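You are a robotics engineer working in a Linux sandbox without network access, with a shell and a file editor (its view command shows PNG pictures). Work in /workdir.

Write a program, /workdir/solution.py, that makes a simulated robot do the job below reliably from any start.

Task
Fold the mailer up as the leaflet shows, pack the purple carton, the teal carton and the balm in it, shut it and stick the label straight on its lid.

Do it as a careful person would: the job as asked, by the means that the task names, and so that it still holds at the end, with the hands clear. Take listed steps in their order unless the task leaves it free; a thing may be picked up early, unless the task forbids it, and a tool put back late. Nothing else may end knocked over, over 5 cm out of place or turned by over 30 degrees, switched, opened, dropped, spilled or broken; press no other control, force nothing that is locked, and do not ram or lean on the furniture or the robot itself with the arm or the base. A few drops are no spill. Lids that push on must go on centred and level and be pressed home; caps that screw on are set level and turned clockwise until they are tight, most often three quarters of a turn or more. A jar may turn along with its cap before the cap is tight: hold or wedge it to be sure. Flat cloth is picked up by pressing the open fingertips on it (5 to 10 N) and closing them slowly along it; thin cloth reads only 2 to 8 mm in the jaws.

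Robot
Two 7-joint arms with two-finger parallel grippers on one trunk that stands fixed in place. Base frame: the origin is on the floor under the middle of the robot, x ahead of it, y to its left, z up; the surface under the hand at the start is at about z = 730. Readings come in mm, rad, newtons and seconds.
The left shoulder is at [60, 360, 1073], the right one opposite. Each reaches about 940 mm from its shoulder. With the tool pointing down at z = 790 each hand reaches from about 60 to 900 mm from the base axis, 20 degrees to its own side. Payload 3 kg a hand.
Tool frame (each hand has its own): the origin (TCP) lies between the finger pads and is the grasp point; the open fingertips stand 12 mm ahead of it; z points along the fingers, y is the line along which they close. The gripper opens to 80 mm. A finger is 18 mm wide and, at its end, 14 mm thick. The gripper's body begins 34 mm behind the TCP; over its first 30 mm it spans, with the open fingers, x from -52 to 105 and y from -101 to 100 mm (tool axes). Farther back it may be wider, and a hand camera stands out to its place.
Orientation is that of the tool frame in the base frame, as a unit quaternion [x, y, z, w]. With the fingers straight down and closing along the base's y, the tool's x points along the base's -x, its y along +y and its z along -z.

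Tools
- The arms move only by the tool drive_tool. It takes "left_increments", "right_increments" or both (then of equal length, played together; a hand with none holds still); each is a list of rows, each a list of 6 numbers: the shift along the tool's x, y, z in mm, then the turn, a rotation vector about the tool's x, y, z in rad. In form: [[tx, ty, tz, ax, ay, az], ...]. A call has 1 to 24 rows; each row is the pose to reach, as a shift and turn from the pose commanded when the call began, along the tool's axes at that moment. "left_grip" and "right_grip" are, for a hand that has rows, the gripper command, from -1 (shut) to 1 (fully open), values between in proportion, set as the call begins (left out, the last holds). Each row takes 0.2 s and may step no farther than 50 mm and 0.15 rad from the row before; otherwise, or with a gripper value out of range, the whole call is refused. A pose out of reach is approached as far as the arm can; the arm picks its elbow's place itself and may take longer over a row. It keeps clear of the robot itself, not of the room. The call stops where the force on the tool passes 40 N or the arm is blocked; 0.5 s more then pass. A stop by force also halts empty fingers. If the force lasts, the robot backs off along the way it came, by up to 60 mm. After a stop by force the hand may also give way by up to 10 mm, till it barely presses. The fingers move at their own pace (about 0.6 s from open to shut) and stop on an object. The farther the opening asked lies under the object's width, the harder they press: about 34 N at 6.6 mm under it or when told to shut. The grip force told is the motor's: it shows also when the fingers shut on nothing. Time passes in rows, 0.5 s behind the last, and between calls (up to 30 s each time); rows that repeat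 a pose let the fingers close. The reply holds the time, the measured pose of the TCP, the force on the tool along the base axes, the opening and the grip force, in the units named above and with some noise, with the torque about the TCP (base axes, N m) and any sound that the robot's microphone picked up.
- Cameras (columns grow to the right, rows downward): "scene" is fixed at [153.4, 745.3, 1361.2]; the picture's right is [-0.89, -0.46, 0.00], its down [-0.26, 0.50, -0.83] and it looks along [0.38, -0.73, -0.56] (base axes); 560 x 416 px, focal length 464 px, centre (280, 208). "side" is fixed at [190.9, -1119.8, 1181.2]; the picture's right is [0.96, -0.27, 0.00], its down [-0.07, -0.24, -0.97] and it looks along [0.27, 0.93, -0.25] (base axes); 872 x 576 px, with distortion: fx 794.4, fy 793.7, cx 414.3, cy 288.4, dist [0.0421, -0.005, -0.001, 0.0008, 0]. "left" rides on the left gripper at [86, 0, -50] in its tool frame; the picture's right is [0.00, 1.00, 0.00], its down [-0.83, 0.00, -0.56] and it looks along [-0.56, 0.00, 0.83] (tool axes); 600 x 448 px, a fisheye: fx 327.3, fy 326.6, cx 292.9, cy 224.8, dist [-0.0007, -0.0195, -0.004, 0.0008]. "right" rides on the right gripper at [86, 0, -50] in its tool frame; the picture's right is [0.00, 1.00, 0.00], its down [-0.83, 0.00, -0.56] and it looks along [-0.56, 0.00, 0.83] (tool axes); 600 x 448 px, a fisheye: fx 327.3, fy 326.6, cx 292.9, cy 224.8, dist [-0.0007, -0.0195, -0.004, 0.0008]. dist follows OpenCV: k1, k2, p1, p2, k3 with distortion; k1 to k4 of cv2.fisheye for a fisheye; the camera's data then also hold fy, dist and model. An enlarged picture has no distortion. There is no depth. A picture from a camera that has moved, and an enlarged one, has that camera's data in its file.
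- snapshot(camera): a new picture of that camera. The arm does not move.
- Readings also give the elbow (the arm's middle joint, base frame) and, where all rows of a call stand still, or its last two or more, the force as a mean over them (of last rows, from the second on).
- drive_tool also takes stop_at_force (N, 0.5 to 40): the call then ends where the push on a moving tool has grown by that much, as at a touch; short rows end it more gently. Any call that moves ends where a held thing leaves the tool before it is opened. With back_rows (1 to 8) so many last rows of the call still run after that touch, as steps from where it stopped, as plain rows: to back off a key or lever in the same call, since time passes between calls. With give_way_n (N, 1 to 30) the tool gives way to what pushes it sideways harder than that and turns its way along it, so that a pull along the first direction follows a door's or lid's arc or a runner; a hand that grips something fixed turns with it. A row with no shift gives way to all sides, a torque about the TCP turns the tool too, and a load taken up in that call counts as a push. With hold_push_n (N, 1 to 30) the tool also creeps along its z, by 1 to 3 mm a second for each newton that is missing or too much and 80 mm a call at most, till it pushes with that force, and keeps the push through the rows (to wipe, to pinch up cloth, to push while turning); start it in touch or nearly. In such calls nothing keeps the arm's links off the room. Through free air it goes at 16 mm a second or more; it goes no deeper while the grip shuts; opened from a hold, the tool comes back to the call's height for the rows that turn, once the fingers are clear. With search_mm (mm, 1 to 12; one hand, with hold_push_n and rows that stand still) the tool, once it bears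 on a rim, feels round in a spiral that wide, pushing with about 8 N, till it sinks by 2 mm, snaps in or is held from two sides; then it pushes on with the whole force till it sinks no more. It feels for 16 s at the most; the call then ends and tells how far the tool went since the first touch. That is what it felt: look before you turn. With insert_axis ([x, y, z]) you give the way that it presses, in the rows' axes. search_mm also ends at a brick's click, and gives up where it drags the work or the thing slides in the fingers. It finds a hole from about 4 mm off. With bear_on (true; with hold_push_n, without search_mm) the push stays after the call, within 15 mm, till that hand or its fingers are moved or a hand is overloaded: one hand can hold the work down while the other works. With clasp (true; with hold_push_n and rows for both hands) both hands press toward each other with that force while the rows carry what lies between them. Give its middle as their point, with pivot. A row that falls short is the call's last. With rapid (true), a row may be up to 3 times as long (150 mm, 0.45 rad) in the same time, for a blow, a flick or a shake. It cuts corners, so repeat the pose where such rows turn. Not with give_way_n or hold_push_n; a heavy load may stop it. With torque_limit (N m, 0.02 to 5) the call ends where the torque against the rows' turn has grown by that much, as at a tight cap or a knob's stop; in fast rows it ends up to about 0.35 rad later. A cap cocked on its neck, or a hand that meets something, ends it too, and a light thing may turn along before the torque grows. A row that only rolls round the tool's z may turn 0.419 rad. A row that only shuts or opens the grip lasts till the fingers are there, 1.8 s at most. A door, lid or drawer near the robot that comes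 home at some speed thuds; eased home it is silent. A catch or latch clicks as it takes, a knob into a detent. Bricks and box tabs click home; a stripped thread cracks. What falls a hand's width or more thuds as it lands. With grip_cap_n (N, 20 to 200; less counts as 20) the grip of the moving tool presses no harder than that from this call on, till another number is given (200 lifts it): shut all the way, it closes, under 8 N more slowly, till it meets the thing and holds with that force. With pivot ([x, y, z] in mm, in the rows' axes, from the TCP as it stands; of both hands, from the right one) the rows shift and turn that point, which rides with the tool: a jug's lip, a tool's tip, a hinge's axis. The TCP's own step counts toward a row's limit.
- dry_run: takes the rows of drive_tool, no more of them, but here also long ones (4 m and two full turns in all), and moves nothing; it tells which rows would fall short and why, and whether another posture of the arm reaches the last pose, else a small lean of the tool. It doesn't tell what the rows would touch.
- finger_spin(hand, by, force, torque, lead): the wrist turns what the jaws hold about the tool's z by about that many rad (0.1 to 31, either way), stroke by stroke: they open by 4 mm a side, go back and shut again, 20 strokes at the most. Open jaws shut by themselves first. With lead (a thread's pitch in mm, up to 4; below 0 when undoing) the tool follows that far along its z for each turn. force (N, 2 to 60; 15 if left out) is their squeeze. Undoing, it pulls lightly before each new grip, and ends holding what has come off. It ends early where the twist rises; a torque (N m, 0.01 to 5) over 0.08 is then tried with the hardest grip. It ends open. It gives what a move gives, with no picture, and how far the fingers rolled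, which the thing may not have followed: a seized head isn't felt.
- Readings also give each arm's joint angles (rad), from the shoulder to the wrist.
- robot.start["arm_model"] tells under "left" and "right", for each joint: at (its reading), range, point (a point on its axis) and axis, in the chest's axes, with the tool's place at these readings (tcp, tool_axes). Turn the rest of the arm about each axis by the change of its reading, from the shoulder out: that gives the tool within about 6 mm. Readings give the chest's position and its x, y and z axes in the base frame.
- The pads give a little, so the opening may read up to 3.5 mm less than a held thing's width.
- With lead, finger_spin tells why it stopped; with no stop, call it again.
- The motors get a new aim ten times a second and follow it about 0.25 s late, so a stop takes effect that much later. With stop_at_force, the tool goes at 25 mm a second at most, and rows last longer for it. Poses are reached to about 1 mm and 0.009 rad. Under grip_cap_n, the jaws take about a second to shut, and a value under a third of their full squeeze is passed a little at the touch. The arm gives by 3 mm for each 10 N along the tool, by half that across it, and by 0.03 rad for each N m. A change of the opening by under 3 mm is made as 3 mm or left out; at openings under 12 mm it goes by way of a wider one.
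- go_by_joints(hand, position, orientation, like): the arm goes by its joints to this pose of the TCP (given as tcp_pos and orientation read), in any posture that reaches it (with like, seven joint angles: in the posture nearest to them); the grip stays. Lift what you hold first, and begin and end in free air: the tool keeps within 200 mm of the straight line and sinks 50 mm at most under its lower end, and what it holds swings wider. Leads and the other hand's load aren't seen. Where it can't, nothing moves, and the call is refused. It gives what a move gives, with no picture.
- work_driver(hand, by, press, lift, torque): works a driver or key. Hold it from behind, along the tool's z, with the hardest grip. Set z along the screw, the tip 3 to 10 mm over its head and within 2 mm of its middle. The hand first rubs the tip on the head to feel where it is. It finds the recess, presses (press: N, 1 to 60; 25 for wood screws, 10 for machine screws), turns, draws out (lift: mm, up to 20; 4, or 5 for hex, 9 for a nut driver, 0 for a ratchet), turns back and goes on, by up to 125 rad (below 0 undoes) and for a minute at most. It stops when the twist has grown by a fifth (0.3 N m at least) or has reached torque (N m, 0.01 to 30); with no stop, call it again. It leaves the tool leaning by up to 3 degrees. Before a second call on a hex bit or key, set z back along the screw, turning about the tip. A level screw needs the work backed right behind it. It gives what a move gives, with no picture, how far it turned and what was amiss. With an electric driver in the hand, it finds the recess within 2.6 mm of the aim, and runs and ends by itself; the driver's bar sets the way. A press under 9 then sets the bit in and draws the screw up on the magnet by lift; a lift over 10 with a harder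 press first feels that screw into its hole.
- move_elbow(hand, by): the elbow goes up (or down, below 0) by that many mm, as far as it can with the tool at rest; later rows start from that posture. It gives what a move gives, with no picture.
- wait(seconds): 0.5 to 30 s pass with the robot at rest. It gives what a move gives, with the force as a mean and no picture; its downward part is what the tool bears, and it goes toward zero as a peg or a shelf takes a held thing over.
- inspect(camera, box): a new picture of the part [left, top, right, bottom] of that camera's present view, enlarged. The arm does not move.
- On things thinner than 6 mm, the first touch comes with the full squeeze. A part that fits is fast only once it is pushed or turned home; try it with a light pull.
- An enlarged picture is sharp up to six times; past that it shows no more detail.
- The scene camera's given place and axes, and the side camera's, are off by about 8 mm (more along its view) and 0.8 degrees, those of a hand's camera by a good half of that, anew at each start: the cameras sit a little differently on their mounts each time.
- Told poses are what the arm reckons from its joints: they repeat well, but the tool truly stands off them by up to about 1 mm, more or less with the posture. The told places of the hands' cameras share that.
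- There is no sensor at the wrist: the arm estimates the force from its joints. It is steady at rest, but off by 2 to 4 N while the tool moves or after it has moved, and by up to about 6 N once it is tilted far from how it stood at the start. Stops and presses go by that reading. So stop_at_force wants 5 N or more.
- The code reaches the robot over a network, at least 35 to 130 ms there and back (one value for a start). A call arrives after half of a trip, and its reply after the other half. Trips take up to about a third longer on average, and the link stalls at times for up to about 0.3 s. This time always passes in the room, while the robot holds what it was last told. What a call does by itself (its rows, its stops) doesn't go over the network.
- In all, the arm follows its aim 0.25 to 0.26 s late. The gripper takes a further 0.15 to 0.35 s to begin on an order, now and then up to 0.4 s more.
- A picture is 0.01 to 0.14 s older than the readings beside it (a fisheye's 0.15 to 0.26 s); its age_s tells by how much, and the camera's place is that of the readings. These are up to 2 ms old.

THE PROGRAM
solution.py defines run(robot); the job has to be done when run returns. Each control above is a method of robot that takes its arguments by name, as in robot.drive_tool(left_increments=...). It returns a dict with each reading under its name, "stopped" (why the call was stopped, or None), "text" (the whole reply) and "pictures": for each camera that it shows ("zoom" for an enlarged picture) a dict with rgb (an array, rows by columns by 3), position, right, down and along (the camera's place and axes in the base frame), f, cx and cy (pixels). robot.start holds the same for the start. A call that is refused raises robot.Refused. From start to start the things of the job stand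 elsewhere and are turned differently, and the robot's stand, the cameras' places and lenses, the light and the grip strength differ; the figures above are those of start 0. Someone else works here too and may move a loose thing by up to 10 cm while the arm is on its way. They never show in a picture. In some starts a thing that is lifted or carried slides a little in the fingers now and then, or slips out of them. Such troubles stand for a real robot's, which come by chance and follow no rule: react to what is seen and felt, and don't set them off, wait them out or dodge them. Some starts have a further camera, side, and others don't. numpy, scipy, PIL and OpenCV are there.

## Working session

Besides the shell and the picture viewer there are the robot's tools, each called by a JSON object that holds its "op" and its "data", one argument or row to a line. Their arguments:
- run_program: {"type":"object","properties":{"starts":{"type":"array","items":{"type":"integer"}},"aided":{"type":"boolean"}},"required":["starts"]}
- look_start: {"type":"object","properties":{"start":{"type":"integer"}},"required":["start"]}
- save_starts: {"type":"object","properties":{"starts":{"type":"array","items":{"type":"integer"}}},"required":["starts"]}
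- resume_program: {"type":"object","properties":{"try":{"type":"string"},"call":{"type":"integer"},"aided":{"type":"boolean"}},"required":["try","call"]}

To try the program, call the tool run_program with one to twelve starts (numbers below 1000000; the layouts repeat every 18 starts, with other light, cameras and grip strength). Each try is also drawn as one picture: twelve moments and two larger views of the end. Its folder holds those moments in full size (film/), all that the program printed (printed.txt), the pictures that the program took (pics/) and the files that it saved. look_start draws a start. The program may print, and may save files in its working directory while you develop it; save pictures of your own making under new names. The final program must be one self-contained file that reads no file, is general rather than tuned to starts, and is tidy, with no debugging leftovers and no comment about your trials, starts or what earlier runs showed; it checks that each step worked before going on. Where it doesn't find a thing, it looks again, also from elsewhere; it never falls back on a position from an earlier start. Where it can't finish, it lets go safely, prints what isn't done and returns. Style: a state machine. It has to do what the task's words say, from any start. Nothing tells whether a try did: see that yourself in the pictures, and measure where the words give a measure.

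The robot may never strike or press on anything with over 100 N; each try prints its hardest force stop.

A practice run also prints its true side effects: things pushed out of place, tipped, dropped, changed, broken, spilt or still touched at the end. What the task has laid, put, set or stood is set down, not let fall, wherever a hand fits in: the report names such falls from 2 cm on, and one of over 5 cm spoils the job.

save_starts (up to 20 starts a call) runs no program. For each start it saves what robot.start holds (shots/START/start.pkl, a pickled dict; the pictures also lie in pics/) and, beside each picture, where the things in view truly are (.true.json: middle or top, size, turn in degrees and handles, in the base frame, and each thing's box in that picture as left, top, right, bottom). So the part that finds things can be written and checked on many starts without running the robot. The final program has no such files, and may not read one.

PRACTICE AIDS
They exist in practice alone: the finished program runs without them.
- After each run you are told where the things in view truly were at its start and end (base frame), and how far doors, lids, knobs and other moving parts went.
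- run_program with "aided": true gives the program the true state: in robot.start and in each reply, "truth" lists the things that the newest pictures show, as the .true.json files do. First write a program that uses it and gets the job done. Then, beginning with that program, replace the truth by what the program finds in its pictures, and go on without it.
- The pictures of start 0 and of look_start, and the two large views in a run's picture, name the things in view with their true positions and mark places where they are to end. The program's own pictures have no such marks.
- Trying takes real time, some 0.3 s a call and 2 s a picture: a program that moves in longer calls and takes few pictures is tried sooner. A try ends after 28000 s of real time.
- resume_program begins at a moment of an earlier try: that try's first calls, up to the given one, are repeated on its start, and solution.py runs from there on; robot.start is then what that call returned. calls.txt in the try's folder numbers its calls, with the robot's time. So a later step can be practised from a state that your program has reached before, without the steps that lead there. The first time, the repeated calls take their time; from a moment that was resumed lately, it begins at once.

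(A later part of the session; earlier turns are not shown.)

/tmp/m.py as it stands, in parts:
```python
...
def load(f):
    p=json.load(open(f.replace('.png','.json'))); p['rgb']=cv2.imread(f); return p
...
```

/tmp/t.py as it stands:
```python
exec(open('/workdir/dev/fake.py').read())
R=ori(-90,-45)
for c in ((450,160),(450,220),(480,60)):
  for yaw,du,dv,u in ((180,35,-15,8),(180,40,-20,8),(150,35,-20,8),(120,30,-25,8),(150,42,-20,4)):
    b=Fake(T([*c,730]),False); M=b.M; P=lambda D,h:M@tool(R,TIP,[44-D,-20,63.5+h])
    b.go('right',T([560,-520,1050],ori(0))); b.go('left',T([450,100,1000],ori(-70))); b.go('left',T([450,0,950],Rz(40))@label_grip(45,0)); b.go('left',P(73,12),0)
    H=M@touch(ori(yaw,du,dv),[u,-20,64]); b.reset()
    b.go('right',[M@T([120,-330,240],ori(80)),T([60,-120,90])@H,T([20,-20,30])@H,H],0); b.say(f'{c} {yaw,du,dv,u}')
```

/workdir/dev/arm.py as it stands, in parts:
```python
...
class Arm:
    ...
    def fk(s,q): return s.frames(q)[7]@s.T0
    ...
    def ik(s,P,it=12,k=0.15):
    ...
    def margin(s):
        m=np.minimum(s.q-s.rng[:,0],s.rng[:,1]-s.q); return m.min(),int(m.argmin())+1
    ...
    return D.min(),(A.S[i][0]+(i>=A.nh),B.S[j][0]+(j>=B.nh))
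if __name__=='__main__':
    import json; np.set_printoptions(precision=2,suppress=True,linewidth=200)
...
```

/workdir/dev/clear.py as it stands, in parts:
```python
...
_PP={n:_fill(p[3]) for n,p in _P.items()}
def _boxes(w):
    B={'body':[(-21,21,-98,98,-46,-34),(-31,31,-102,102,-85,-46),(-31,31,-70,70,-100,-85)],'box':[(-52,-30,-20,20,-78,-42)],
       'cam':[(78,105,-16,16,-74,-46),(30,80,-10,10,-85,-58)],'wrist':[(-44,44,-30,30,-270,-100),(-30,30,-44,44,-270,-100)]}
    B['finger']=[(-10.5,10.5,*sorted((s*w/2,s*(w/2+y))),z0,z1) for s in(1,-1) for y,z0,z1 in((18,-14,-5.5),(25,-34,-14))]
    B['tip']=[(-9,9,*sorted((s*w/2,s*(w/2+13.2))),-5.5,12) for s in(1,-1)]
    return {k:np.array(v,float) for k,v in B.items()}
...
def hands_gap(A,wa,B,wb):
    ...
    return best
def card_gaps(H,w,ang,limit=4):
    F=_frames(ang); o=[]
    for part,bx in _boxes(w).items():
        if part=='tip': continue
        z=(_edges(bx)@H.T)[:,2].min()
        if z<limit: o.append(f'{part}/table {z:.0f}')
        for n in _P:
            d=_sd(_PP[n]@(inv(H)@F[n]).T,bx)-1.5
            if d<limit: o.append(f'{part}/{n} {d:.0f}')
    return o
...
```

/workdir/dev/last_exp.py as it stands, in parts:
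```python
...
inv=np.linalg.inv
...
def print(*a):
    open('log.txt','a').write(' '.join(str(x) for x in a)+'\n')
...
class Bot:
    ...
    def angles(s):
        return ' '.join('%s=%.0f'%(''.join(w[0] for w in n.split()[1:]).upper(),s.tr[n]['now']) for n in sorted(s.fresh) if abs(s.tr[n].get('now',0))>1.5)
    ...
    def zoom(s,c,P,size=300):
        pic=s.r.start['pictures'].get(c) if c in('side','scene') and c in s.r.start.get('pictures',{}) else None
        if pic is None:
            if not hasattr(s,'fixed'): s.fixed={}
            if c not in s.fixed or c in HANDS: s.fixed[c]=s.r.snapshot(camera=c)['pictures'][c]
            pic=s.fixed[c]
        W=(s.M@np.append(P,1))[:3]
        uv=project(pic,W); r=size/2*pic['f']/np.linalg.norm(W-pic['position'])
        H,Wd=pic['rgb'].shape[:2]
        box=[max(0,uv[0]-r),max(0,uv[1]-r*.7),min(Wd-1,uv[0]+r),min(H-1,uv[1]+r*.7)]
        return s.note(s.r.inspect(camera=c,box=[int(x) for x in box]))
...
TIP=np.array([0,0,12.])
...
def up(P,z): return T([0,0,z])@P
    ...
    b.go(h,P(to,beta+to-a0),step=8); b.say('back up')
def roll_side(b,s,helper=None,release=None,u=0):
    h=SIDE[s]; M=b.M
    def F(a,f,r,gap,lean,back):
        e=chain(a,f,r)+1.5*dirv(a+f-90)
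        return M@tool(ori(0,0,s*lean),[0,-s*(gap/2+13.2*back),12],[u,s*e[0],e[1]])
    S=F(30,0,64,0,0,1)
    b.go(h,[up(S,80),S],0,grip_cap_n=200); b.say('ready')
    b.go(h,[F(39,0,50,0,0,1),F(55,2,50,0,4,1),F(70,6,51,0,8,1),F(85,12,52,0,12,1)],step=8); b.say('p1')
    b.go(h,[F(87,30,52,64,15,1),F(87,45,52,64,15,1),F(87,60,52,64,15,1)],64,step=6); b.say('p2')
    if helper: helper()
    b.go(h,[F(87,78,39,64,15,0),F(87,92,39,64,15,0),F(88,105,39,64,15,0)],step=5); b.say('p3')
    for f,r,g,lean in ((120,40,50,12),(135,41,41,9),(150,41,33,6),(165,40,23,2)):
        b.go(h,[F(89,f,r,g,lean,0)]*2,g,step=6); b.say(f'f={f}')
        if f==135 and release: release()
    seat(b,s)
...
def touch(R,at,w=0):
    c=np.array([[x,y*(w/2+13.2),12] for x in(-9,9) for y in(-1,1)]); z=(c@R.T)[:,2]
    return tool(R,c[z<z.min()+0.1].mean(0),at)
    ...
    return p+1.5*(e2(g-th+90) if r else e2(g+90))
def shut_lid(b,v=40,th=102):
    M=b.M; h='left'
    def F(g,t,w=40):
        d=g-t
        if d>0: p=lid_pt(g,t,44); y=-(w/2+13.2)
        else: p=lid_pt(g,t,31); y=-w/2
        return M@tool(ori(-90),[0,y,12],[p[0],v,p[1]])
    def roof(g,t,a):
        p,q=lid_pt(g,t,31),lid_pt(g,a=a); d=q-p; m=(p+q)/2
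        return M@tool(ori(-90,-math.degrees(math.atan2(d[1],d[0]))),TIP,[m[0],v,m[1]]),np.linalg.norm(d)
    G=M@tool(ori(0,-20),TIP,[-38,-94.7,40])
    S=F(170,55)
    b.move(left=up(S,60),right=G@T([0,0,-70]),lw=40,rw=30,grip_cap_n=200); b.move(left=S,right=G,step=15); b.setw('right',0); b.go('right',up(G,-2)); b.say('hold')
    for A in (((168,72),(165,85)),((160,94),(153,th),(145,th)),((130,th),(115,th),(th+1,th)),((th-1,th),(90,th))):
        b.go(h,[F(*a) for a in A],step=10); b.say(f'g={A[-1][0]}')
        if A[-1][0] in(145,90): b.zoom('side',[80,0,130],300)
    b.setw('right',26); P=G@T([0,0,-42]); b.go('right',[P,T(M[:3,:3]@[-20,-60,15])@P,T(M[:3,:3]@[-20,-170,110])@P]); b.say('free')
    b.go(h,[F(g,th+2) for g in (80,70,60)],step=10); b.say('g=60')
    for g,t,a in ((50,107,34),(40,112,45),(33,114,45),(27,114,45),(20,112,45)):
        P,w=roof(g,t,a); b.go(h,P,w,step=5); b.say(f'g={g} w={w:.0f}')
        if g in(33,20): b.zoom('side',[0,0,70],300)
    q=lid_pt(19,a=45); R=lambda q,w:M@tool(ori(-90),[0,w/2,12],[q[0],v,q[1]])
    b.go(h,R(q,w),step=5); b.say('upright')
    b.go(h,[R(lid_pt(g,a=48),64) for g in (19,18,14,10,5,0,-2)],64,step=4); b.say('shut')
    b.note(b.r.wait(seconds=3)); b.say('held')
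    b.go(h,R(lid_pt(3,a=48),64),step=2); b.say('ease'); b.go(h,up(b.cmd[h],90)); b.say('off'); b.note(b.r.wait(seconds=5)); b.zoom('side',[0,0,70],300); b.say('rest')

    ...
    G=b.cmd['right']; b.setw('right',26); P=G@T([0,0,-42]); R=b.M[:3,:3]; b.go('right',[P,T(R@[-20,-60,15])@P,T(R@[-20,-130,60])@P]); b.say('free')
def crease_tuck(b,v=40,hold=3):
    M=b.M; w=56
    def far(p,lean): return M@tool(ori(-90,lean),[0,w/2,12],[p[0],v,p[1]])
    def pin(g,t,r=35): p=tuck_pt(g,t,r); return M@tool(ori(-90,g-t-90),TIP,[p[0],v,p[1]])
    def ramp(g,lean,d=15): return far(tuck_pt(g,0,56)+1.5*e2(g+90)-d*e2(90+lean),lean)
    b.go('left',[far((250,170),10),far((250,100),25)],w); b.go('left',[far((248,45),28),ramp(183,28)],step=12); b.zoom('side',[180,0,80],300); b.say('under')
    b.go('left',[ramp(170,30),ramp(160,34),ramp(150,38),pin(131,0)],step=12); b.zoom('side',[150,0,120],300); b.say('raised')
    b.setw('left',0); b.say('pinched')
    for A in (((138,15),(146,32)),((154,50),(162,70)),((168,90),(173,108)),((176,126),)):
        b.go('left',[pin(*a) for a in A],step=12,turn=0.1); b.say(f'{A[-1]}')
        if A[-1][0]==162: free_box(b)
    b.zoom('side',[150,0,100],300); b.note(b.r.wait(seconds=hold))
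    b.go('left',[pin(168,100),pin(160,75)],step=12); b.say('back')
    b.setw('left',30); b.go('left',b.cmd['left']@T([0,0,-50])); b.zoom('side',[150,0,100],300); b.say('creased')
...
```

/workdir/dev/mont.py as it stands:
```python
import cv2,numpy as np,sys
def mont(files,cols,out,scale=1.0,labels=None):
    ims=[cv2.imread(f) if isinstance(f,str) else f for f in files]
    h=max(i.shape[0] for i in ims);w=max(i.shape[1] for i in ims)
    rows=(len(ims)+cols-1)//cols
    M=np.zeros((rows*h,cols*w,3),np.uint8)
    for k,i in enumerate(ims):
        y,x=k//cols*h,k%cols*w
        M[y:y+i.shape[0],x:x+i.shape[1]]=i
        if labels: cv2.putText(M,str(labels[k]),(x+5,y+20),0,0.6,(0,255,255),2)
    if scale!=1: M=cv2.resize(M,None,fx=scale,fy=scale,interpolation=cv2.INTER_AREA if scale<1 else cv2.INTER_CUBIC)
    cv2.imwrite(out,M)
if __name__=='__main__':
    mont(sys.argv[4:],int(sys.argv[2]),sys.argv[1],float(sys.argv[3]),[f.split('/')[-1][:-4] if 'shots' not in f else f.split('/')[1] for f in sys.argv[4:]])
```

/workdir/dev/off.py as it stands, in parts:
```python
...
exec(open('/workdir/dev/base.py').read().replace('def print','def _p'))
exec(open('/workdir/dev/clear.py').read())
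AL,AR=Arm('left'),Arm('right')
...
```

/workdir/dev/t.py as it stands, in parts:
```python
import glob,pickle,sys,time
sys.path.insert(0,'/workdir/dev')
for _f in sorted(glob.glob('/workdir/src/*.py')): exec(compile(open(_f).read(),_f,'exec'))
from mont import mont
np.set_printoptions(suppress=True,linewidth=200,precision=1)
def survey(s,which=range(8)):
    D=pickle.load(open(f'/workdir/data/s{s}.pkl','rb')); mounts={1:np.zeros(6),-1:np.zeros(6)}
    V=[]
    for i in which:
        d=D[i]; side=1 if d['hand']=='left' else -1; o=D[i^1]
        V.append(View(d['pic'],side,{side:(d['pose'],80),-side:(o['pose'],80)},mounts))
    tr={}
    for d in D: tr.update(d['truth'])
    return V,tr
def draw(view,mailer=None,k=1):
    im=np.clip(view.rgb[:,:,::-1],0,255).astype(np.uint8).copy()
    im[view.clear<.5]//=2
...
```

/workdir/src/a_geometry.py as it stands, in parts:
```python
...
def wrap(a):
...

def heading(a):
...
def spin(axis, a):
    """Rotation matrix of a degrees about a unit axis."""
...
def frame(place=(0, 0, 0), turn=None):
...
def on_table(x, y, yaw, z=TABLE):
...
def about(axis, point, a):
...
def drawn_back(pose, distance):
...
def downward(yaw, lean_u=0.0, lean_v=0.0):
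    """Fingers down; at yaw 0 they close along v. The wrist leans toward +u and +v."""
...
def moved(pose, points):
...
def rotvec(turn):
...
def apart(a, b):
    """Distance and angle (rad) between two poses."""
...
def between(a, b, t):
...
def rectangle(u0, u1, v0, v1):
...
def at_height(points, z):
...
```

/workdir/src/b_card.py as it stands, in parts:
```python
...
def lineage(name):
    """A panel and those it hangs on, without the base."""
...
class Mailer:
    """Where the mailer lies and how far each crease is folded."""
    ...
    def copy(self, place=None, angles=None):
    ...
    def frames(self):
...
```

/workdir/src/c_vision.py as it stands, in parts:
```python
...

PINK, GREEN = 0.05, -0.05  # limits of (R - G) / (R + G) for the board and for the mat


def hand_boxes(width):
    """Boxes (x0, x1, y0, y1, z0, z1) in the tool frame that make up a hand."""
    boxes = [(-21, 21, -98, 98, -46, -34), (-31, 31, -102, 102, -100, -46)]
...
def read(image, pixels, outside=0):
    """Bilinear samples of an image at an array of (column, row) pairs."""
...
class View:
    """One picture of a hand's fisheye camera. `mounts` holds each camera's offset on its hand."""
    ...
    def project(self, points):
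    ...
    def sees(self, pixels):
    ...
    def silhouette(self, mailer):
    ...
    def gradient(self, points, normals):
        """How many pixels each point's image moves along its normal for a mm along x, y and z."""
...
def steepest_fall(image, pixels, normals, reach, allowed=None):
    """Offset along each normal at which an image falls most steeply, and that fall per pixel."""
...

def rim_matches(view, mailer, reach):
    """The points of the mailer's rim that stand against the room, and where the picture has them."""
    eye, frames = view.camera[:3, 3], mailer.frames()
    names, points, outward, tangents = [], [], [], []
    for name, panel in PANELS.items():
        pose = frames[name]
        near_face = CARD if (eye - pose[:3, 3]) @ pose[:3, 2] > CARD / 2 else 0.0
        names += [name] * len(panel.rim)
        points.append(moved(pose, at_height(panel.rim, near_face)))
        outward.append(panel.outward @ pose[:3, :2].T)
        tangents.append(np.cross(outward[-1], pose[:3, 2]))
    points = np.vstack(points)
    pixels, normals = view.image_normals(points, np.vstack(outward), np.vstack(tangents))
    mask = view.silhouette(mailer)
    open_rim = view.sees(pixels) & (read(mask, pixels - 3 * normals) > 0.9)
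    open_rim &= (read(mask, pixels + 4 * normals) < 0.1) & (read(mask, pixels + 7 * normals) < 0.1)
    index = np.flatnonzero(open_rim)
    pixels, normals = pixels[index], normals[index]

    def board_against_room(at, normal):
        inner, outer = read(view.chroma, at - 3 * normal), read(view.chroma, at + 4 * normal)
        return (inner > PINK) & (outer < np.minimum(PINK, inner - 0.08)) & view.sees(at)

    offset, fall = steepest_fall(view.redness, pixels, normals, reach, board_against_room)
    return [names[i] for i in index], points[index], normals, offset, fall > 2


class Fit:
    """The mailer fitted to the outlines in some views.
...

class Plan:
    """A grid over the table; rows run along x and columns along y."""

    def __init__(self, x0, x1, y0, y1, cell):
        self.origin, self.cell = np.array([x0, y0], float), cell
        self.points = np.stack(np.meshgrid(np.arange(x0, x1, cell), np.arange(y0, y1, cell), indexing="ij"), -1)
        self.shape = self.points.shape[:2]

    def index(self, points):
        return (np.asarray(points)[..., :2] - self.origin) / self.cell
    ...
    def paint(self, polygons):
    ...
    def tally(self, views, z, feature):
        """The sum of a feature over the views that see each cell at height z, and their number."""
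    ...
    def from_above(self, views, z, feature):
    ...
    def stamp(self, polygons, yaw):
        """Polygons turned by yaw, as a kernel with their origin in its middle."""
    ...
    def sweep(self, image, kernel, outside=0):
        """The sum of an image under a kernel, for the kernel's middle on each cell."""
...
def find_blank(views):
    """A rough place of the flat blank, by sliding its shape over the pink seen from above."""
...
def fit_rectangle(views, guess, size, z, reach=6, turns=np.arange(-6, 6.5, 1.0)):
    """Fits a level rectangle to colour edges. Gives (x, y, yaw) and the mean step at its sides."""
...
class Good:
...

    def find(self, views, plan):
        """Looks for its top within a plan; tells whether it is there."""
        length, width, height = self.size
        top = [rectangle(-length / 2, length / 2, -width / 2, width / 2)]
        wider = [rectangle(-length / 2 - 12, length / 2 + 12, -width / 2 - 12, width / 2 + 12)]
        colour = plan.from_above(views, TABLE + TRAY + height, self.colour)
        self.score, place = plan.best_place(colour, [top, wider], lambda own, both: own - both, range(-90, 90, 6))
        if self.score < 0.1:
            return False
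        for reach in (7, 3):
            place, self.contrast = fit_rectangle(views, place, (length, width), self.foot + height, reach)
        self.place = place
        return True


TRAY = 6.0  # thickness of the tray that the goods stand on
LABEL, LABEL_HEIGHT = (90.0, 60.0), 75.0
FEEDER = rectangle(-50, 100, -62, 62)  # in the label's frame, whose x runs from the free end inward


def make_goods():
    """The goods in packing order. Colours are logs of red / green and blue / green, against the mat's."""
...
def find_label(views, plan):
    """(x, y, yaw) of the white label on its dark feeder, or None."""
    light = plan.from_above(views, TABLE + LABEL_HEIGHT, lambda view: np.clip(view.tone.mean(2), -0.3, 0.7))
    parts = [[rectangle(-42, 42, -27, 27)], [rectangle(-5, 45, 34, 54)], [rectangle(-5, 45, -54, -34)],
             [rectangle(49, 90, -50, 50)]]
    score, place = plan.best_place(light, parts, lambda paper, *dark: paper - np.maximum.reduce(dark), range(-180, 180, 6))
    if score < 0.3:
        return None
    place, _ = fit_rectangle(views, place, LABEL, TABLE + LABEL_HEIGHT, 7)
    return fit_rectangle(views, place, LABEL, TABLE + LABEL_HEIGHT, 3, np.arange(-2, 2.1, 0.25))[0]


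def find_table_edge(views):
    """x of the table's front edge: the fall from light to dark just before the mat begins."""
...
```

```bash
cd /workdir; python - <<'E'
s=open('src/c_vision.py').read()
s=s.replace('''lambda view: np.clip(view.tone.mean(2), -0.3, 0.7))''','''lambda view: np.clip(view.tone.mean(2) - 0.9, -1.2, 0))''')
s=s.replace('''class Plan:
''','''def best_folds(views, mailer, choices):
    """Takes from each list of possible crease angles the one whose shape covers the pink best."""
    pinks = [np.where(view.chroma > PINK, 1, -1) * view.clear for view in views]

    def cover(angles):
        surprise = sum(abs(angle - mailer.angles[name]) for name, angle in angles.items())
        shape = mailer.copy(angles=angles)
        return sum((view.silhouette(shape) * pink).sum() for view, pink in zip(views, pinks)) - 2 * surprise

    for choice in choices:
        mailer = mailer.copy(angles=max(choice, key=cover))
    return mailer


def search_mailer(views, mailer, span=132, turn=40):
    """A rough new place for a mailer that has been moved."""
    shifts = np.array([(x, y, 0) for x in range(-span, span + 1, 11) for y in range(-span, span + 1, 11)])
    best = (-np.inf,)
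    for yaw in range(-turn, turn + 1, 5):
        turned, scores = mailer.copy(mailer.place + (0, 0, yaw)), 0
        for view in views:
            _, points, normals = open_rim(view, turned)
            pull = view.gradient(points, normals)[::2]
            outward = 9 * pull / np.linalg.norm(pull, axis=1, keepdims=True)
            pink = np.where(view.chroma > PINK, 1, -1).astype(np.float32) * view.clear
            inner, outer = (read(pink, view.project(points[::2] + k * outward + shifts[:, None])) for k in (-1, 1))
            scores = scores + (inner - outer).sum(1) / max(1, len(pull))
        best = max(best, (scores.max(), *(turned.place + shifts[scores.argmax()])))
    return mailer.copy(best[1:])


class Plan:
''')
s=s.replace('''def rim_matches(view, mailer, reach):
    """The points of the mailer's rim that stand against the room, and where the picture has them."""
''','''def open_rim(view, mailer):
    """The points of the mailer's rim that stand against the room: panels, places, image normals."""
''')
s=s.replace('''    open_rim = view.sees(pixels) & (read(mask, pixels - 3 * normals) > 0.9)
    open_rim &= (read(mask, pixels + 4 * normals) < 0.1) & (read(mask, pixels + 7 * normals) < 0.1)
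    index = np.flatnonzero(open_rim)
    pixels, normals = pixels[index], normals[index]

''','''    outside = np.maximum(read(mask, pixels + 4 * normals), read(mask, pixels + 7 * normals))
    index = np.flatnonzero(view.sees(pixels) & (read(mask, pixels - 3 * normals) > 0.9) & (outside < 0.1))
    return [names[i] for i in index], points[index], normals[index]


def rim_matches(view, mailer, reach):
    """The open rim, how far from each point the picture has the board's edge, and whether it has one."""
    names, points, normals = open_rim(view, mailer)

''')
s=s.replace('''steepest_fall(view.redness, pixels, normals, reach, board_against_room)
    return [names[i] for i in index], points[index], normals, offset, fall > 2''','''steepest_fall(view.redness, view.project(points), normals, reach, board_against_room)
    return names, points, normals, offset, fall > 2''')
open('src/c_vision.py','w').write(s)
E
cat > src/d_room.py <<'E'

# ---------------------------------------------------------------------------- finding work space

SHELF = 185.0  # what overhangs the table must end before the robot's own shelf
BLANK = [panel.outline for panel in PANELS.values()]
HANDS_AT_WORK = [rectangle(-110, 110, -245, 245), rectangle(100, 305, -150, 150)]


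class Room:
    """A map of what stands around the mailer."""

    def __init__(self, edge, label):
        self.edge, self.label = edge, label
        self.plan = Plan(60, 1100, -450, 750, 5)
        self.mat = np.zeros(self.plan.shape, bool)
        self.cost = np.zeros(self.plan.shape, np.float32)

    def update(self, views, mailer):
        """Free is where the mat has been seen, where the mailer lies, and before the table's edge."""
        plan, x = self.plan, self.plan.points[..., 0]
        green, seen = plan.tally(views, TABLE, lambda view: view.chroma < GREEN)
        pink, _ = plan.tally(views, TABLE, lambda view: view.chroma > 2 * PINK)
        self.mat |= green >= np.clip(seen - 1, 1, 2)
        under = plan.paint([moved(pose, at_height(PANELS[name].outline, 0)) for name, pose in mailer.frames().items()])
        under = cv2.dilate(under, np.ones((3, 3), np.uint8)) > 0
        taken = ~(self.mat | under | (x < self.edge + 25))
        taken = cv2.morphologyEx(taken.astype(np.uint8), cv2.MORPH_OPEN, np.ones((4, 4), np.uint8))
        cloth = cv2.morphologyEx(taken * (pink > 0.6 * seen), cv2.MORPH_OPEN, np.ones((7, 7), np.uint8))
        for contour in cv2.findContours(cloth, cv2.RETR_EXTERNAL, cv2.CHAIN_APPROX_SIMPLE)[0]:
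            cv2.fillConvexPoly(taken, cv2.convexHull(contour), 1)
        taken |= plan.paint([moved(on_table(*self.label), at_height(FEEDER, 0))]) | (x < SHELF)
        gap, depth = (cv2.distanceTransform(mask, cv2.DIST_L2, 5) * plan.cell for mask in (1 - taken, taken))
        self.cost = np.exp(-gap / 8) + np.minimum(depth, 50) / 5

    def crowding(self, shape, yaw):
        """For each place of a shape, how much it comes near or into other things."""
        return self.plan.sweep(self.cost, self.plan.stamp(shape, yaw), outside=10)

    def best_place(self, shape, wish, x_range=(0, np.inf)):
        """The roomiest square place near the one wished for."""
        x, y = np.moveaxis(self.plan.points, 2, 0)
        cost = self.crowding(shape, 0) + ((x - wish[0]) / 14) ** 2 + ((y - wish[1]) / 30) ** 2
        cost[(x < x_range[0]) | (x > x_range[1])] = np.inf
        return np.array([*self.plan.points[np.unravel_index(cost.argmin(), cost.shape)], 0.0])

    def route(self, start, goal):
        """Places that take the flat blank to a goal: first into the clear, then turning bit by bit."""
        turn = wrap(goal[2] - start[2])
        steps = math.ceil(abs(turn) / 9)
        places = [np.array([*start[:2], goal[2] - turn])]
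        for k in range(steps if steps > 1 else 0):
            yaw = goal[2] - turn * (1 - k / steps)
            here = places[-1]
            swung = here[:2] + 50 * (heading(here[2]) - heading(yaw))
            cost = self.crowding(BLANK, yaw) + 0.5 * np.linalg.norm(self.plan.points - swung, axis=2)
            cost += 0.3 * np.linalg.norm(self.plan.points - goal[:2], axis=2)
            places.append(np.array([*self.plan.points[np.unravel_index(cost.argmin(), cost.shape)], yaw]))
        return places + [goal]

E
cat > src/e_arms.py <<'E'

# ------------------------------------------------------------------------------------- moving


class Trouble(Exception):
    """A step did not go as planned."""


class Arms:
    """Drives the hands through poses given in the base frame."""

    def __init__(self, robot):
        self.robot, self.last = robot, robot.start
        self.aim = {s: self.pose(s) for s in HAND}

    def pose(self, s):
        turn = Rotation.from_quat(self.last[HAND[s] + "_orientation"]).as_matrix()
        return frame(self.last[HAND[s] + "_tcp_pos"], turn)

    def width(self, s):
        return self.last[HAND[s] + "_gripper_width"]

    def force(self, s):
        return np.array(self.last[HAND[s] + "_ft_force"])

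    def call(self, tool, **arguments):
        try:
            self.last = getattr(self.robot, tool)(**arguments)
        except self.robot.Refused as refusal:
            raise Trouble(f"{tool} was refused: {refusal}") from None

    def wait(self, seconds):
        self.call("wait", seconds=seconds)

    def rows(self, paths, step, turn):
        """Cuts the hands' paths into equally many short steps."""
        paths = {s: [path] if isinstance(path, np.ndarray) else list(path) for s, path in paths.items()}
        rows, previous = [], {s: self.aim[s] for s in paths}
        for k in range(max(map(len, paths.values()))):
            goal = {s: path[min(k, len(path) - 1)] for s, path in paths.items()}
            gaps = [apart(previous[s], goal[s]) for s in paths]
            n = max(1, *(math.ceil(max(distance / step, angle / turn)) for distance, angle in gaps))
            rows += [{s: between(previous[s], goal[s], i / n) for s in paths} for i in range(1, n + 1)]
            previous = goal
        return rows

    def drive(self, rows, widths, options):
        arguments = dict(options)
        for s in rows[0]:
            changes = [inv(self.aim[s]) @ row[s] for row in rows]
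            arguments[HAND[s] + "_increments"] = [[*map(float, c[:3, 3]), *map(float, rotvec(c[:3, :3]))] for c in changes]
            if widths.get(s) is not None:
                arguments[HAND[s] + "_grip"] = float(np.clip(widths[s] / 40 - 1, -1, 1))
        self.call("drive_tool", **arguments)
        self.aim.update(rows[-1])

    def move(self, paths, width=None, step=40, turn=0.14, retries=2, **options):
        """Runs one pose or a list of poses for each hand named. An overload is tried again slowly."""
        widths = width if isinstance(width, dict) else dict.fromkeys(paths, width)
        rows = self.rows(paths, step, turn)
        while rows:
            before, batch = dict(self.aim), rows[:24]
            self.drive(batch, widths, options)
            text = self.last["text"]
            if "out of reach" in text:
                self.aim.update({s: self.pose(s) for s in paths if apart(self.aim[s], self.pose(s))[0] > 12})
                raise Trouble("a pose is out of reach")
            if not self.last["stopped"]:
                rows = rows[24:]
                continue
            overload = "force on the tool passed" in text
            self.aim.update({s: self.pose(s) for s in (HAND if overload else paths)})
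            if "hold_push_n" in options or "stop_at_force" in options:
                return
            row = re.search(r"row (\d+)", text)
            if not overload or not retries or not row:
                raise Trouble(f"the arm was stopped: {self.last['stopped']}")
            retries -= 1
            for s in HAND:
                if s not in paths and apart(before[s], self.aim[s])[0] > 2:
                    self.move({s: before[s]}, step=4, retries=0)
            done = int(row.group(1))
            self.move(batch[done - 1], widths, step=3, turn=0.05, retries=0, **options)
            rows = rows[done:]

    def go(self, s, path, width=None, **options):
        self.move({s: path}, width, **options)

    def both(self, path_of, width=None, **options):
        self.move({s: path_of(s) for s in HAND}, width, **options)

    def grip(self, s, width, **options):
        self.go(s, self.aim[s], width, **options)

    def press(self, s, touch, depth):
        """Presses the fingertips down, from the pose at which they just touch."""
        inward = np.array([60, 360 * s]) - touch[:2, 3]
        self.go(s, up(touch, 6))
        self.go(s, [touch, frame([*(0.3 * depth * inward / np.linalg.norm(inward)), -depth]) @ touch], step=3)

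    def let_go(self, s, width=30, rise=45):
        self.grip(s, width)
        clear = drawn_back(self.aim[s], 35)
        self.go(s, [clear, up(clear, rise)])

    def over(self, s, pose, height=TABLE + 200):
        """A path to a pose that keeps above the work on its way."""
        def lifted(p):
            return up(p, max(0, height - p[2, 3]))

        return [lifted(self.aim[s]), lifted(pose), pose]

    def swing(self, s, pose):
        """Goes to a pose by the joints, into the arm's upright posture."""
        self.call("go_by_joints", hand=HAND[s], position=[*map(float, pose[:3, 3])], like=[0, 0, 0, 2.2, 0, 1, 0],
                  orientation=[*map(float, Rotation.from_matrix(pose[:3, :3]).as_quat())])
        self.aim[s] = pose if apart(pose, self.pose(s))[0] < 5 else self.pose(s)

    def twisted(self, s):
        joints = self.last[HAND[s] + "_joint angles"]
        return max(abs(joints[0]), abs(joints[2])) > 1.2

E
cat > /tmp/a.py <<'E'
exec(open('dev/t.py').read())
F=pickle.load(open('data/fits.pkl','rb')); ims=[]; out={}
for s in range(18):
    V,tr=survey(s); V[0].mounts.update(F[s][1]); m=Mailer(*F[s][0]); t0=time.time()
    lab=find_label([V[1],V[3],V[7]],Plan(250,950,-500,200,4)); edge=find_table_edge(V)
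    room=Room(edge,lab); room.update(V,m)
    p2=room.best_place(BLANK+HANDS_AT_WORK,(470,140)); p1=room.best_place(BLANK,p2,(edge+75,edge+112)); r=room.route(m.place,p1)
    out[s]=(m.place,p1,p2,edge,lab,r,{n:tr[n] for n in('purple carton','teal carton','balm')})
    print(s,'edge %.0f'%edge,m.place,p1,p2,len(r),np.round(lab),'%.1f'%(time.time()-t0))
    im=cv2.cvtColor((255-np.clip(room.cost,0,1)*150).astype(np.uint8),cv2.COLOR_GRAY2BGR); im=cv2.resize(im,None,fx=2,fy=2)
    def dr(p,c,shape=BLANK):
        mk=cv2.resize(room.plan.paint([moved(on_table(*p),at_height(o,0)) for o in shape]),None,fx=2,fy=2)
        cv2.drawContours(im,cv2.findContours(mk,0,1)[0],-1,c,1)
    for p in r[1:-1]: dr(p,(200,200,0))
    dr(m.place,(0,0,255)); dr(p1,(255,0,0)); dr(p2,(0,140,0),BLANK+HANDS_AT_WORK)
    ims.append(np.ascontiguousarray(im[30:350,60:440][::-1,::-1]))
pickle.dump(out,open('data/places.pkl','wb'))
mont(ims,5,'v/a.png',1,list(range(18)))
E
python /tmp/a.py
```

```text
0 edge 346 [528.6 146.5 -16.4] [440. 165.   0.] [440. 160.   0.] 4 [ 410. -185.   13.] 0.6
1 edge 247 [431.7  87.2 -11.7] [355.  60.   0.] [435.  55.   0.] 4 [ 370. -283.  -31.] 0.6
2 edge 345 [455.1 146.5  -5.7] [445. 160.   0.] [445. 155.   0.] 2 [ 455. -206.   32.] 0.5
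3 edge 345 [535.5  89.5  -5.6] [455.  65.   0.] [465.  65.   0.] 2 [ 420. -303.    6.] 0.5
4 edge 245 [450.5 219.7 107.3] [355. 210.   0.] [430. 200.   0.] 14 [ 392. -138.  -23.] 0.6
5 edge 246 [438.3 158.3  22.1] [355. 100.   0.] [420.  90.   0.] 5 [ 309. -253.   16.] 0.5
6 edge 244 [422.6 129.9  -4.8] [355. 150.   0.] [410. 140.   0.] 2 [ 327. -182.   -8.] 0.5
7 edge 295 [430.  127.6 -14.4] [400. 170.   0.] [400. 160.   0.] 4 [ 449. -164.  -27.] 0.6
8 edge 297 [404.7 191.7  10.7] [405. 170.   0.] [405. 155.   0.] 4 [ 372. -192.   27.] 0.6
9 edge 246 [471.3 236.6  36.6] [355. 215.   0.] [425. 200.   0.] 7 [ 354. -114.   -4.] 0.6
10 edge 296 [491.  288.8 -11.1] [405. 255.   0.] [455. 250.   0.] 4 [366. -77.  -4.] 0.6
11 edge 246 [455.  212.8  -7.8] [355. 145.   0.] [435. 145.   0.] 2 [ 354. -220.   18.] 0.6
12 edge 346 [493.8 188.3  23.8] [455. 195.   0.] [465. 190.   0.] 5 [ 418. -144.  -18.] 0.6
13 edge 297 [452.8 230.3 -16.3] [405. 195.   0.] [430. 195.   0.] 4 [ 372. -163.    7.] 0.5
14 edge 247 [461.4 296.8  38.1] [355. 270.   0.] [450. 255.   0.] 7 [330. -54. -10.] 0.6
15 edge 346 [533.5 110.4  15.9] [455.  95.   0.] [455.  95.   0.] 4 [ 413. -248.   -3.] 0.5
16 edge 395 [540.3  50.8  14.1] [475. 110.   0.] [465. 110.   0.] 4 [ 528. -250.   12.] 0.5
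17 edge 297 [495.3 204.3 -27.3] [405. 200.   0.] [445. 190.   0.] 6 [ 383. -163.   28.] 0.6
```

View /workdir/v/a.png

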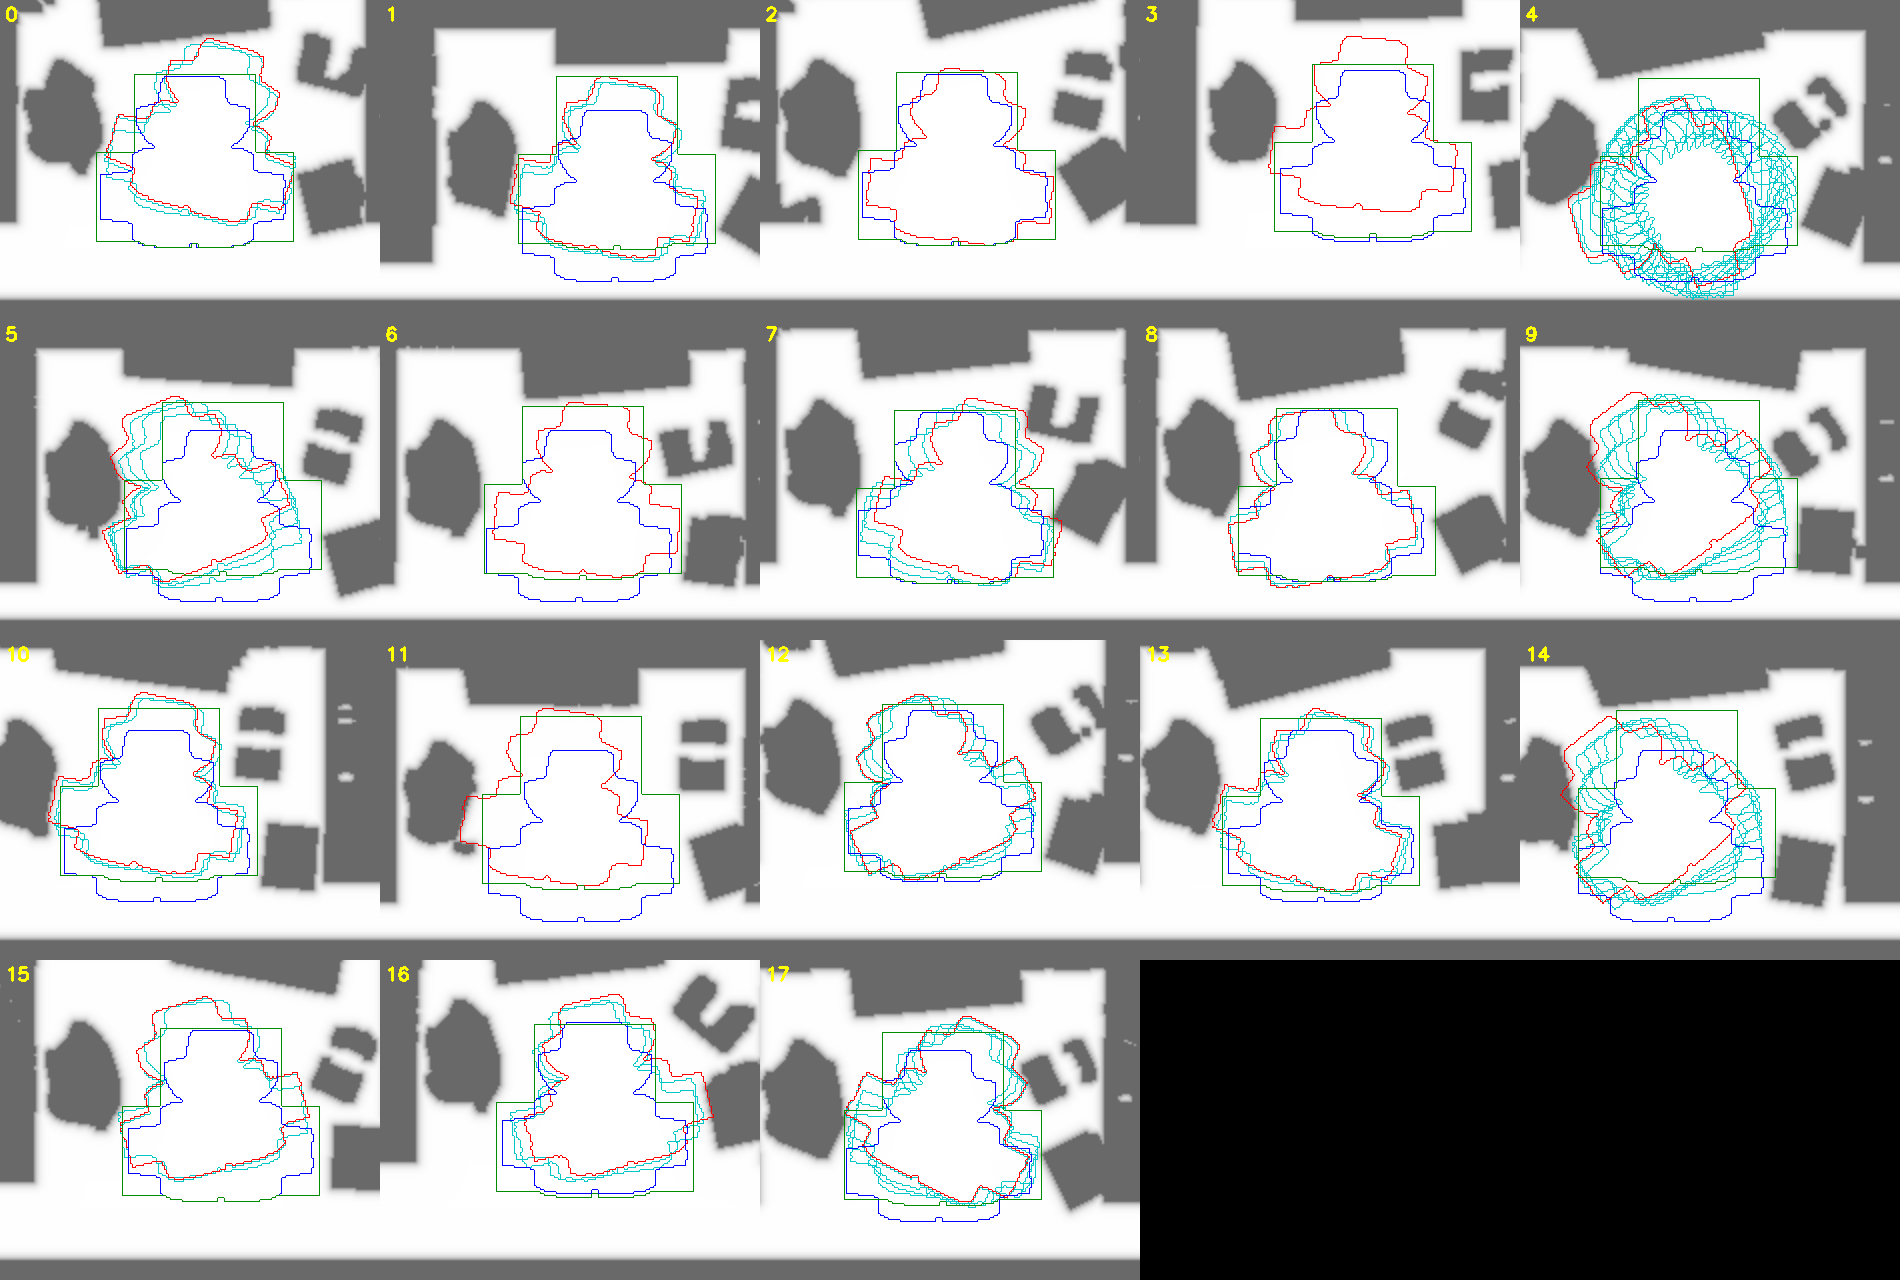

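```bash
cd /workdir; cat > src/f_poses.py <<'E'

# ---------------------------------------------------------------- poses in the mailer's frame

LID_AXIS = np.array([63.0, 64.0])  # (u, z) of the lid's crease once the box stands
LID_TOP = 64.0
LABEL_BERTH = (0.0, -19.0)


def wall_frame(end, angle):
    """Carries what is planned on an upright front or back wall to that wall at an angle."""
    return about((0, end, 0), (end * HALF_DEPTH, 0, CARD / 2), 90 - angle)


def front_pinch(s, v, angle, lean=0.0, z=36.0):
    return wall_frame(FRONT, angle) @ put(downward(-90 * s, 0, s * lean), TIP, [-HALF_DEPTH, v, z])


def lid_frame(back, slope):
    """Carries the flat lid to where it is with the back wall at an angle and itself at a slope."""
    return about((0, -1, 0), (HALF_DEPTH, 0, CARD / 2), back) @ about((0, -1, 0), (LID_HINGE, 0, CARD / 2), slope - back)


def side_point(outer, fold, distance):
    """(|v|, z) on the outside of the inner side wall, with the double crease folded by `fold`."""
    return ((HALF_WIDTH, CARD / 2) + 62.6 * heading(outer) + 7 * heading(outer + fold / 2)
            + distance * heading(outer + fold) + CARD / 2 * heading(outer + fold - 90))


def lid_way(opening):
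    """(u, z) direction of the lid, opened by this angle."""
    return np.array([-cos(opening), sin(opening)])


def on_lid(opening, back_from_tuck):
    """(u, z) on the outside of the lid."""
    return LID_AXIS + (120 - back_from_tuck) * lid_way(opening) + CARD / 2 * lid_way(opening + 90)


def on_tuck(opening, fold, distance, outside=CARD / 2):
    """(u, z) on the tuck flap."""
    return LID_AXIS + 120 * lid_way(opening) + distance * lid_way(opening - fold) + outside * lid_way(opening - fold + 90)


def lid_finger(point, v, offset, lean=0.0):
    """The left hand, closing along u, with the tip of a finger `offset` from its middle at (u, z)."""
    return put(downward(-90, lean), [0, offset, 12], [point[0], v, point[1]])


def lowest_corner(turn):
    """The point of the shut fingertips that touches a level surface first."""
    corners = np.array([(x, y, 12) for x in (-9, 9) for y in (-FINGER, FINGER)])
    heights = corners @ turn[2]
    return corners[heights < heights.min() + 0.1].mean(0)


def sweep_of(crease, low, high, step=10):
    return [{crease: float(angle)} for angle in np.arange(low, high + 1, step)]


def side_shapes(s):
    """What a side wall may look like: flat, leaning, half rolled or locked."""
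    shapes = [(outer, 0, 0) for outer in range(0, 81, 10)]
    shapes += [(outer, fold / 2, fold / 2) for outer in (50, 65, 80) for fold in (30, 60, 90, 120)] + [(90, 85, 95)]
    return [dict(zip((("outer", s), ("top", s), ("inner", s)), shape)) for shape in shapes]

E
cat > src/g_job.py <<'E'

# ------------------------------------------------------------------------------------ the job

TRIES = 4


class Job:
    """The state machine. Each state does one step, checks it and names the state that follows."""

    def __init__(self, robot):
        self.robot, self.arms = robot, Arms(robot)
        self.mounts = {s: np.zeros(6) for s in HAND}
        self.mailer = self.room = None
        self.goods = make_goods()
        self.unsure = []  # lists of angles that creases may have had since they were last seen
        self.views = []

    def run(self, state=("survey",)):
        failures = 0
        while state:
            try:
                if failures:
                    self.recover()
                state, failures = self.step(state), 0
            except Trouble as trouble:
                failures += 1
                print(f"{state[0]}: {trouble}")
                if failures == TRIES:
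                    self.give_up(state)
                    return

    def step(self, state):
        return getattr(self, state[0])(*state[1:])

    def release(self):
        for s in sorted(HAND, key=lambda s: -self.arms.pose(s)[2, 3]):
            self.arms.aim[s] = self.arms.pose(s)
            if self.arms.aim[s][2, 3] < TABLE + 220:
                self.arms.grip(s, max(30, self.arms.width(s) + 8), grip_cap_n=200)
                clear = drawn_back(self.arms.aim[s], 50)
                self.arms.go(s, [clear, up(clear, max(20, TABLE + 220 - clear[2, 3]))], step=25)

    def recover(self):
        self.release()
        if self.room:
            self.observe()

    def give_up(self, state):
        try:
            self.release()
        except Trouble as trouble:
            print(f"The hands could not be drawn back: {trouble}")
        print(f"Not done: {state[0].replace('_', ' ')}, and the steps after it.")

    @staticmethod
    def require(condition, trouble):
        if not condition:
            raise Trouble(trouble)

    # ------------------------------------------------------------------------------ looking

    def pictures(self, sides=(LEFT, RIGHT)):
        self.arms.wait(0.5)
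        hands = {s: (self.arms.pose(s), self.arms.width(s)) for s in HAND}
        return [View(self.robot.snapshot(camera=HAND[s])["pictures"][HAND[s]], s, hands, self.mounts) for s in sides]

    def lookout(self, s, yaw=80, side=200, height=260):
        x, y = moved(self.mailer.pose, [40, 0, 0])[:2]
        return put(downward(-yaw * s), TIP, [np.clip(x, 450, 600), y + s * side, TABLE + height])

    def withdraw(self, **where):
        """Takes both hands up and apart, to where they look at the mailer from its sides."""
        arms = self.arms
        goals = {s: self.lookout(s, **where) for s in HAND}
        paths = {s: arms.over(s, goals[s])[::2] for s in HAND}
        for s in HAND:
            if arms.twisted(s):
                arms.go(s, paths[s][0])
                arms.swing(s, goals[s])
                paths[s] = [goals[s]]
            elif apart(arms.aim[s], goals[s])[1] > 2.4:
                halfway = between(paths[s][0], goals[s], 0.5)[:3, 3]
                paths[s].insert(1, frame(halfway, downward(-60 * s if arms.aim[s][0, 0] > 0.7 else 0)))
        arms.move(paths, 80)

    def slack(self, mailer):
        """How far each crease may be from its last known angle."""
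        def lifted(name):
            return any(abs(mailer.angles[crease]) > 4 for crease in lineage(name))

        slack = {name: 6.0 if lifted(name) else 0.7 for name in mailer.angles}
        slack.update({name: 10.0 for choice in self.unsure for name in choice[0]})
        return slack

    def locate(self, views):
        """The best fit of the mailer to some views; where it is not as expected, it is searched for."""
        def refined(guess):
            guess = best_folds(views, guess, self.unsure)
            return Fit(views, guess, self.slack(guess))

        fit = refined(self.mailer)
        if fit.share < 0.8:
            fit = max(fit, refined(search_mailer(views, self.mailer)), key=lambda f: f.share)
        return fit

    def observe(self):
        """Finds the mailer and its folds anew, from further viewpoints if need be."""
        self.views = []
        for where in ({}, {"yaw": 40, "side": 170, "height": 330}, {"yaw": 110, "side": 240, "height": 240}):
            self.withdraw(**where)
            self.views = self.views[-2:] + self.pictures()
            fit = self.locate(self.views)
            if fit.share > 0.65 and fit.doubt < 1.5:
                self.mailer, self.unsure = fit.mailer, []
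                return
        raise Trouble("the mailer is not found")

    def confirm(self):
        """A last look before the hands touch the mailer: it must still lie where it was seen."""
        fit = Fit(self.pictures(), self.mailer, self.slack(self.mailer), reaches=(8, 5, 3, 2))
        shift = fit.mailer.place - self.mailer.place
        in_view = sum(fit.expected.values()) > 25
        self.require(not in_view or fit.share > 0.45 and np.hypot(*shift[:2]) < 5 and abs(shift[2]) < 3,
                     "the mailer has been moved")

    def hover(self, poses, width=None, **options):
        """Brings hands from above to poses near the mailer, and makes sure that it is still there."""
        self.arms.move({s: self.arms.over(s, pose) for s, pose in poses.items()}, width, **options)
        self.confirm()

    def angle(self, *crease):
        return self.mailer.angles[crease if len(crease) > 1 else crease[0]]

    def expect(self, angles, *choices):
        self.mailer = self.mailer.copy(angles=angles)
        self.unsure += choices

    # ------------------------------------------------------------------------------- states

    def survey(self):
        """Finds the blank, the table's edge and the label, and calibrates the hand cameras."""
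        arms, views = self.arms, []
        for x, y, yaw, lean, z in ((400, 185, 0, 14, 360), (520, 200, 80, 0, 290)):
            arms.both(lambda s: frame([x, 90 + s * y, TABLE + z], downward(-yaw * s, lean)), 80)
            views += self.pictures()
        for s in HAND:
            self.mounts[s][:] = 0
        self.mailer = Fit(views, find_blank(views), calibrate=True).mailer
        x, y = moved(self.mailer.pose, [40, 0, 0])[:2]
        for dx, dy, yaw, z in ((-50, 150, 50, 180), (70, 210, 0, 290)):
            arms.both(lambda s: frame([max(440, x + dx), min(y, 220) + s * dy, TABLE + z], downward(-yaw * s)))
            views += self.pictures()
        fit = Fit(views, self.mailer, calibrate=True, reaches=(10, 7, 5, 3, 3, 2, 2))
        self.require(fit.share > 0.6, "the blank is not found")
        edge = find_table_edge(views)
        self.require(edge, "the table's edge is not found")
        label = find_label(views, Plan(edge - 50, 900, -500, 700, 4))
        self.require(label is not None, "the label is not found")
        self.mailer, self.room = fit.mailer, Room(edge, label)
        self.room.update(views, self.mailer)
        return ("slide_to_edge",)

    def work_place(self):
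        return self.room.best_place(BLANK + HANDS_AT_WORK, (470, 140))

    def slide_to_edge(self):
        """Slides the blank square to the robot, with its front wall over the table's edge."""
        edge = self.room.edge
        for _ in range(10):
            goal = self.room.best_place(BLANK, self.work_place(), (edge + 80, edge + 110))
            x, y, yaw = self.mailer.place
            overhang = edge - moved(self.mailer.pose, [-LID_HINGE, -42, 0])[0]
            if abs(wrap(yaw)) < 4 and 9 < overhang < 50 and abs(x - goal[0]) < 25 and abs(y - goal[1]) < 20:
                return ("fold_front",)
            self.drag(self.room.route(self.mailer.place, goal)[1:6])
            self.observe()
            self.room.update(self.views, self.mailer)
        raise Trouble("the blank does not follow the fingers")

    def drag(self, places):
        arms, start = self.arms, self.mailer.place
        across = spin((0, 0, 1), -start[2] - wrap(places[-1][2] - start[2]) / 2)

        def hand(s, place, z):
            return on_table(*place) @ frame([30, 0, 0], across) @ put(downward(-90 * s), TIP, [0, s * 130, z])

        self.hover({s: hand(s, start, 90) for s in HAND}, 40)
        arms.both(lambda s: hand(s, start, 10))
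        arms.both(lambda s: hand(s, start, -1), step=3)
        arms.both(lambda s: [hand(s, place, -1) for place in places], step=8, turn=0.03)
        self.mailer = self.mailer.copy(places[-1])
        arms.both(lambda s: hand(s, places[-1], 60))

    def fold_front(self):
        """One hand holds the blank down; a finger of the other lifts the front wall and overbends it."""
        if self.angle("front") > 76:
            return ("move_in",)
        if self.angle("front") < 12 and moved(self.mailer.pose, [-LID_HINGE, -42, 0])[0] > self.room.edge - 6:
            return ("slide_to_edge",)
        arms, box, gap, start = self.arms, self.mailer.pose, 56, max(0, self.angle("front") - 5)
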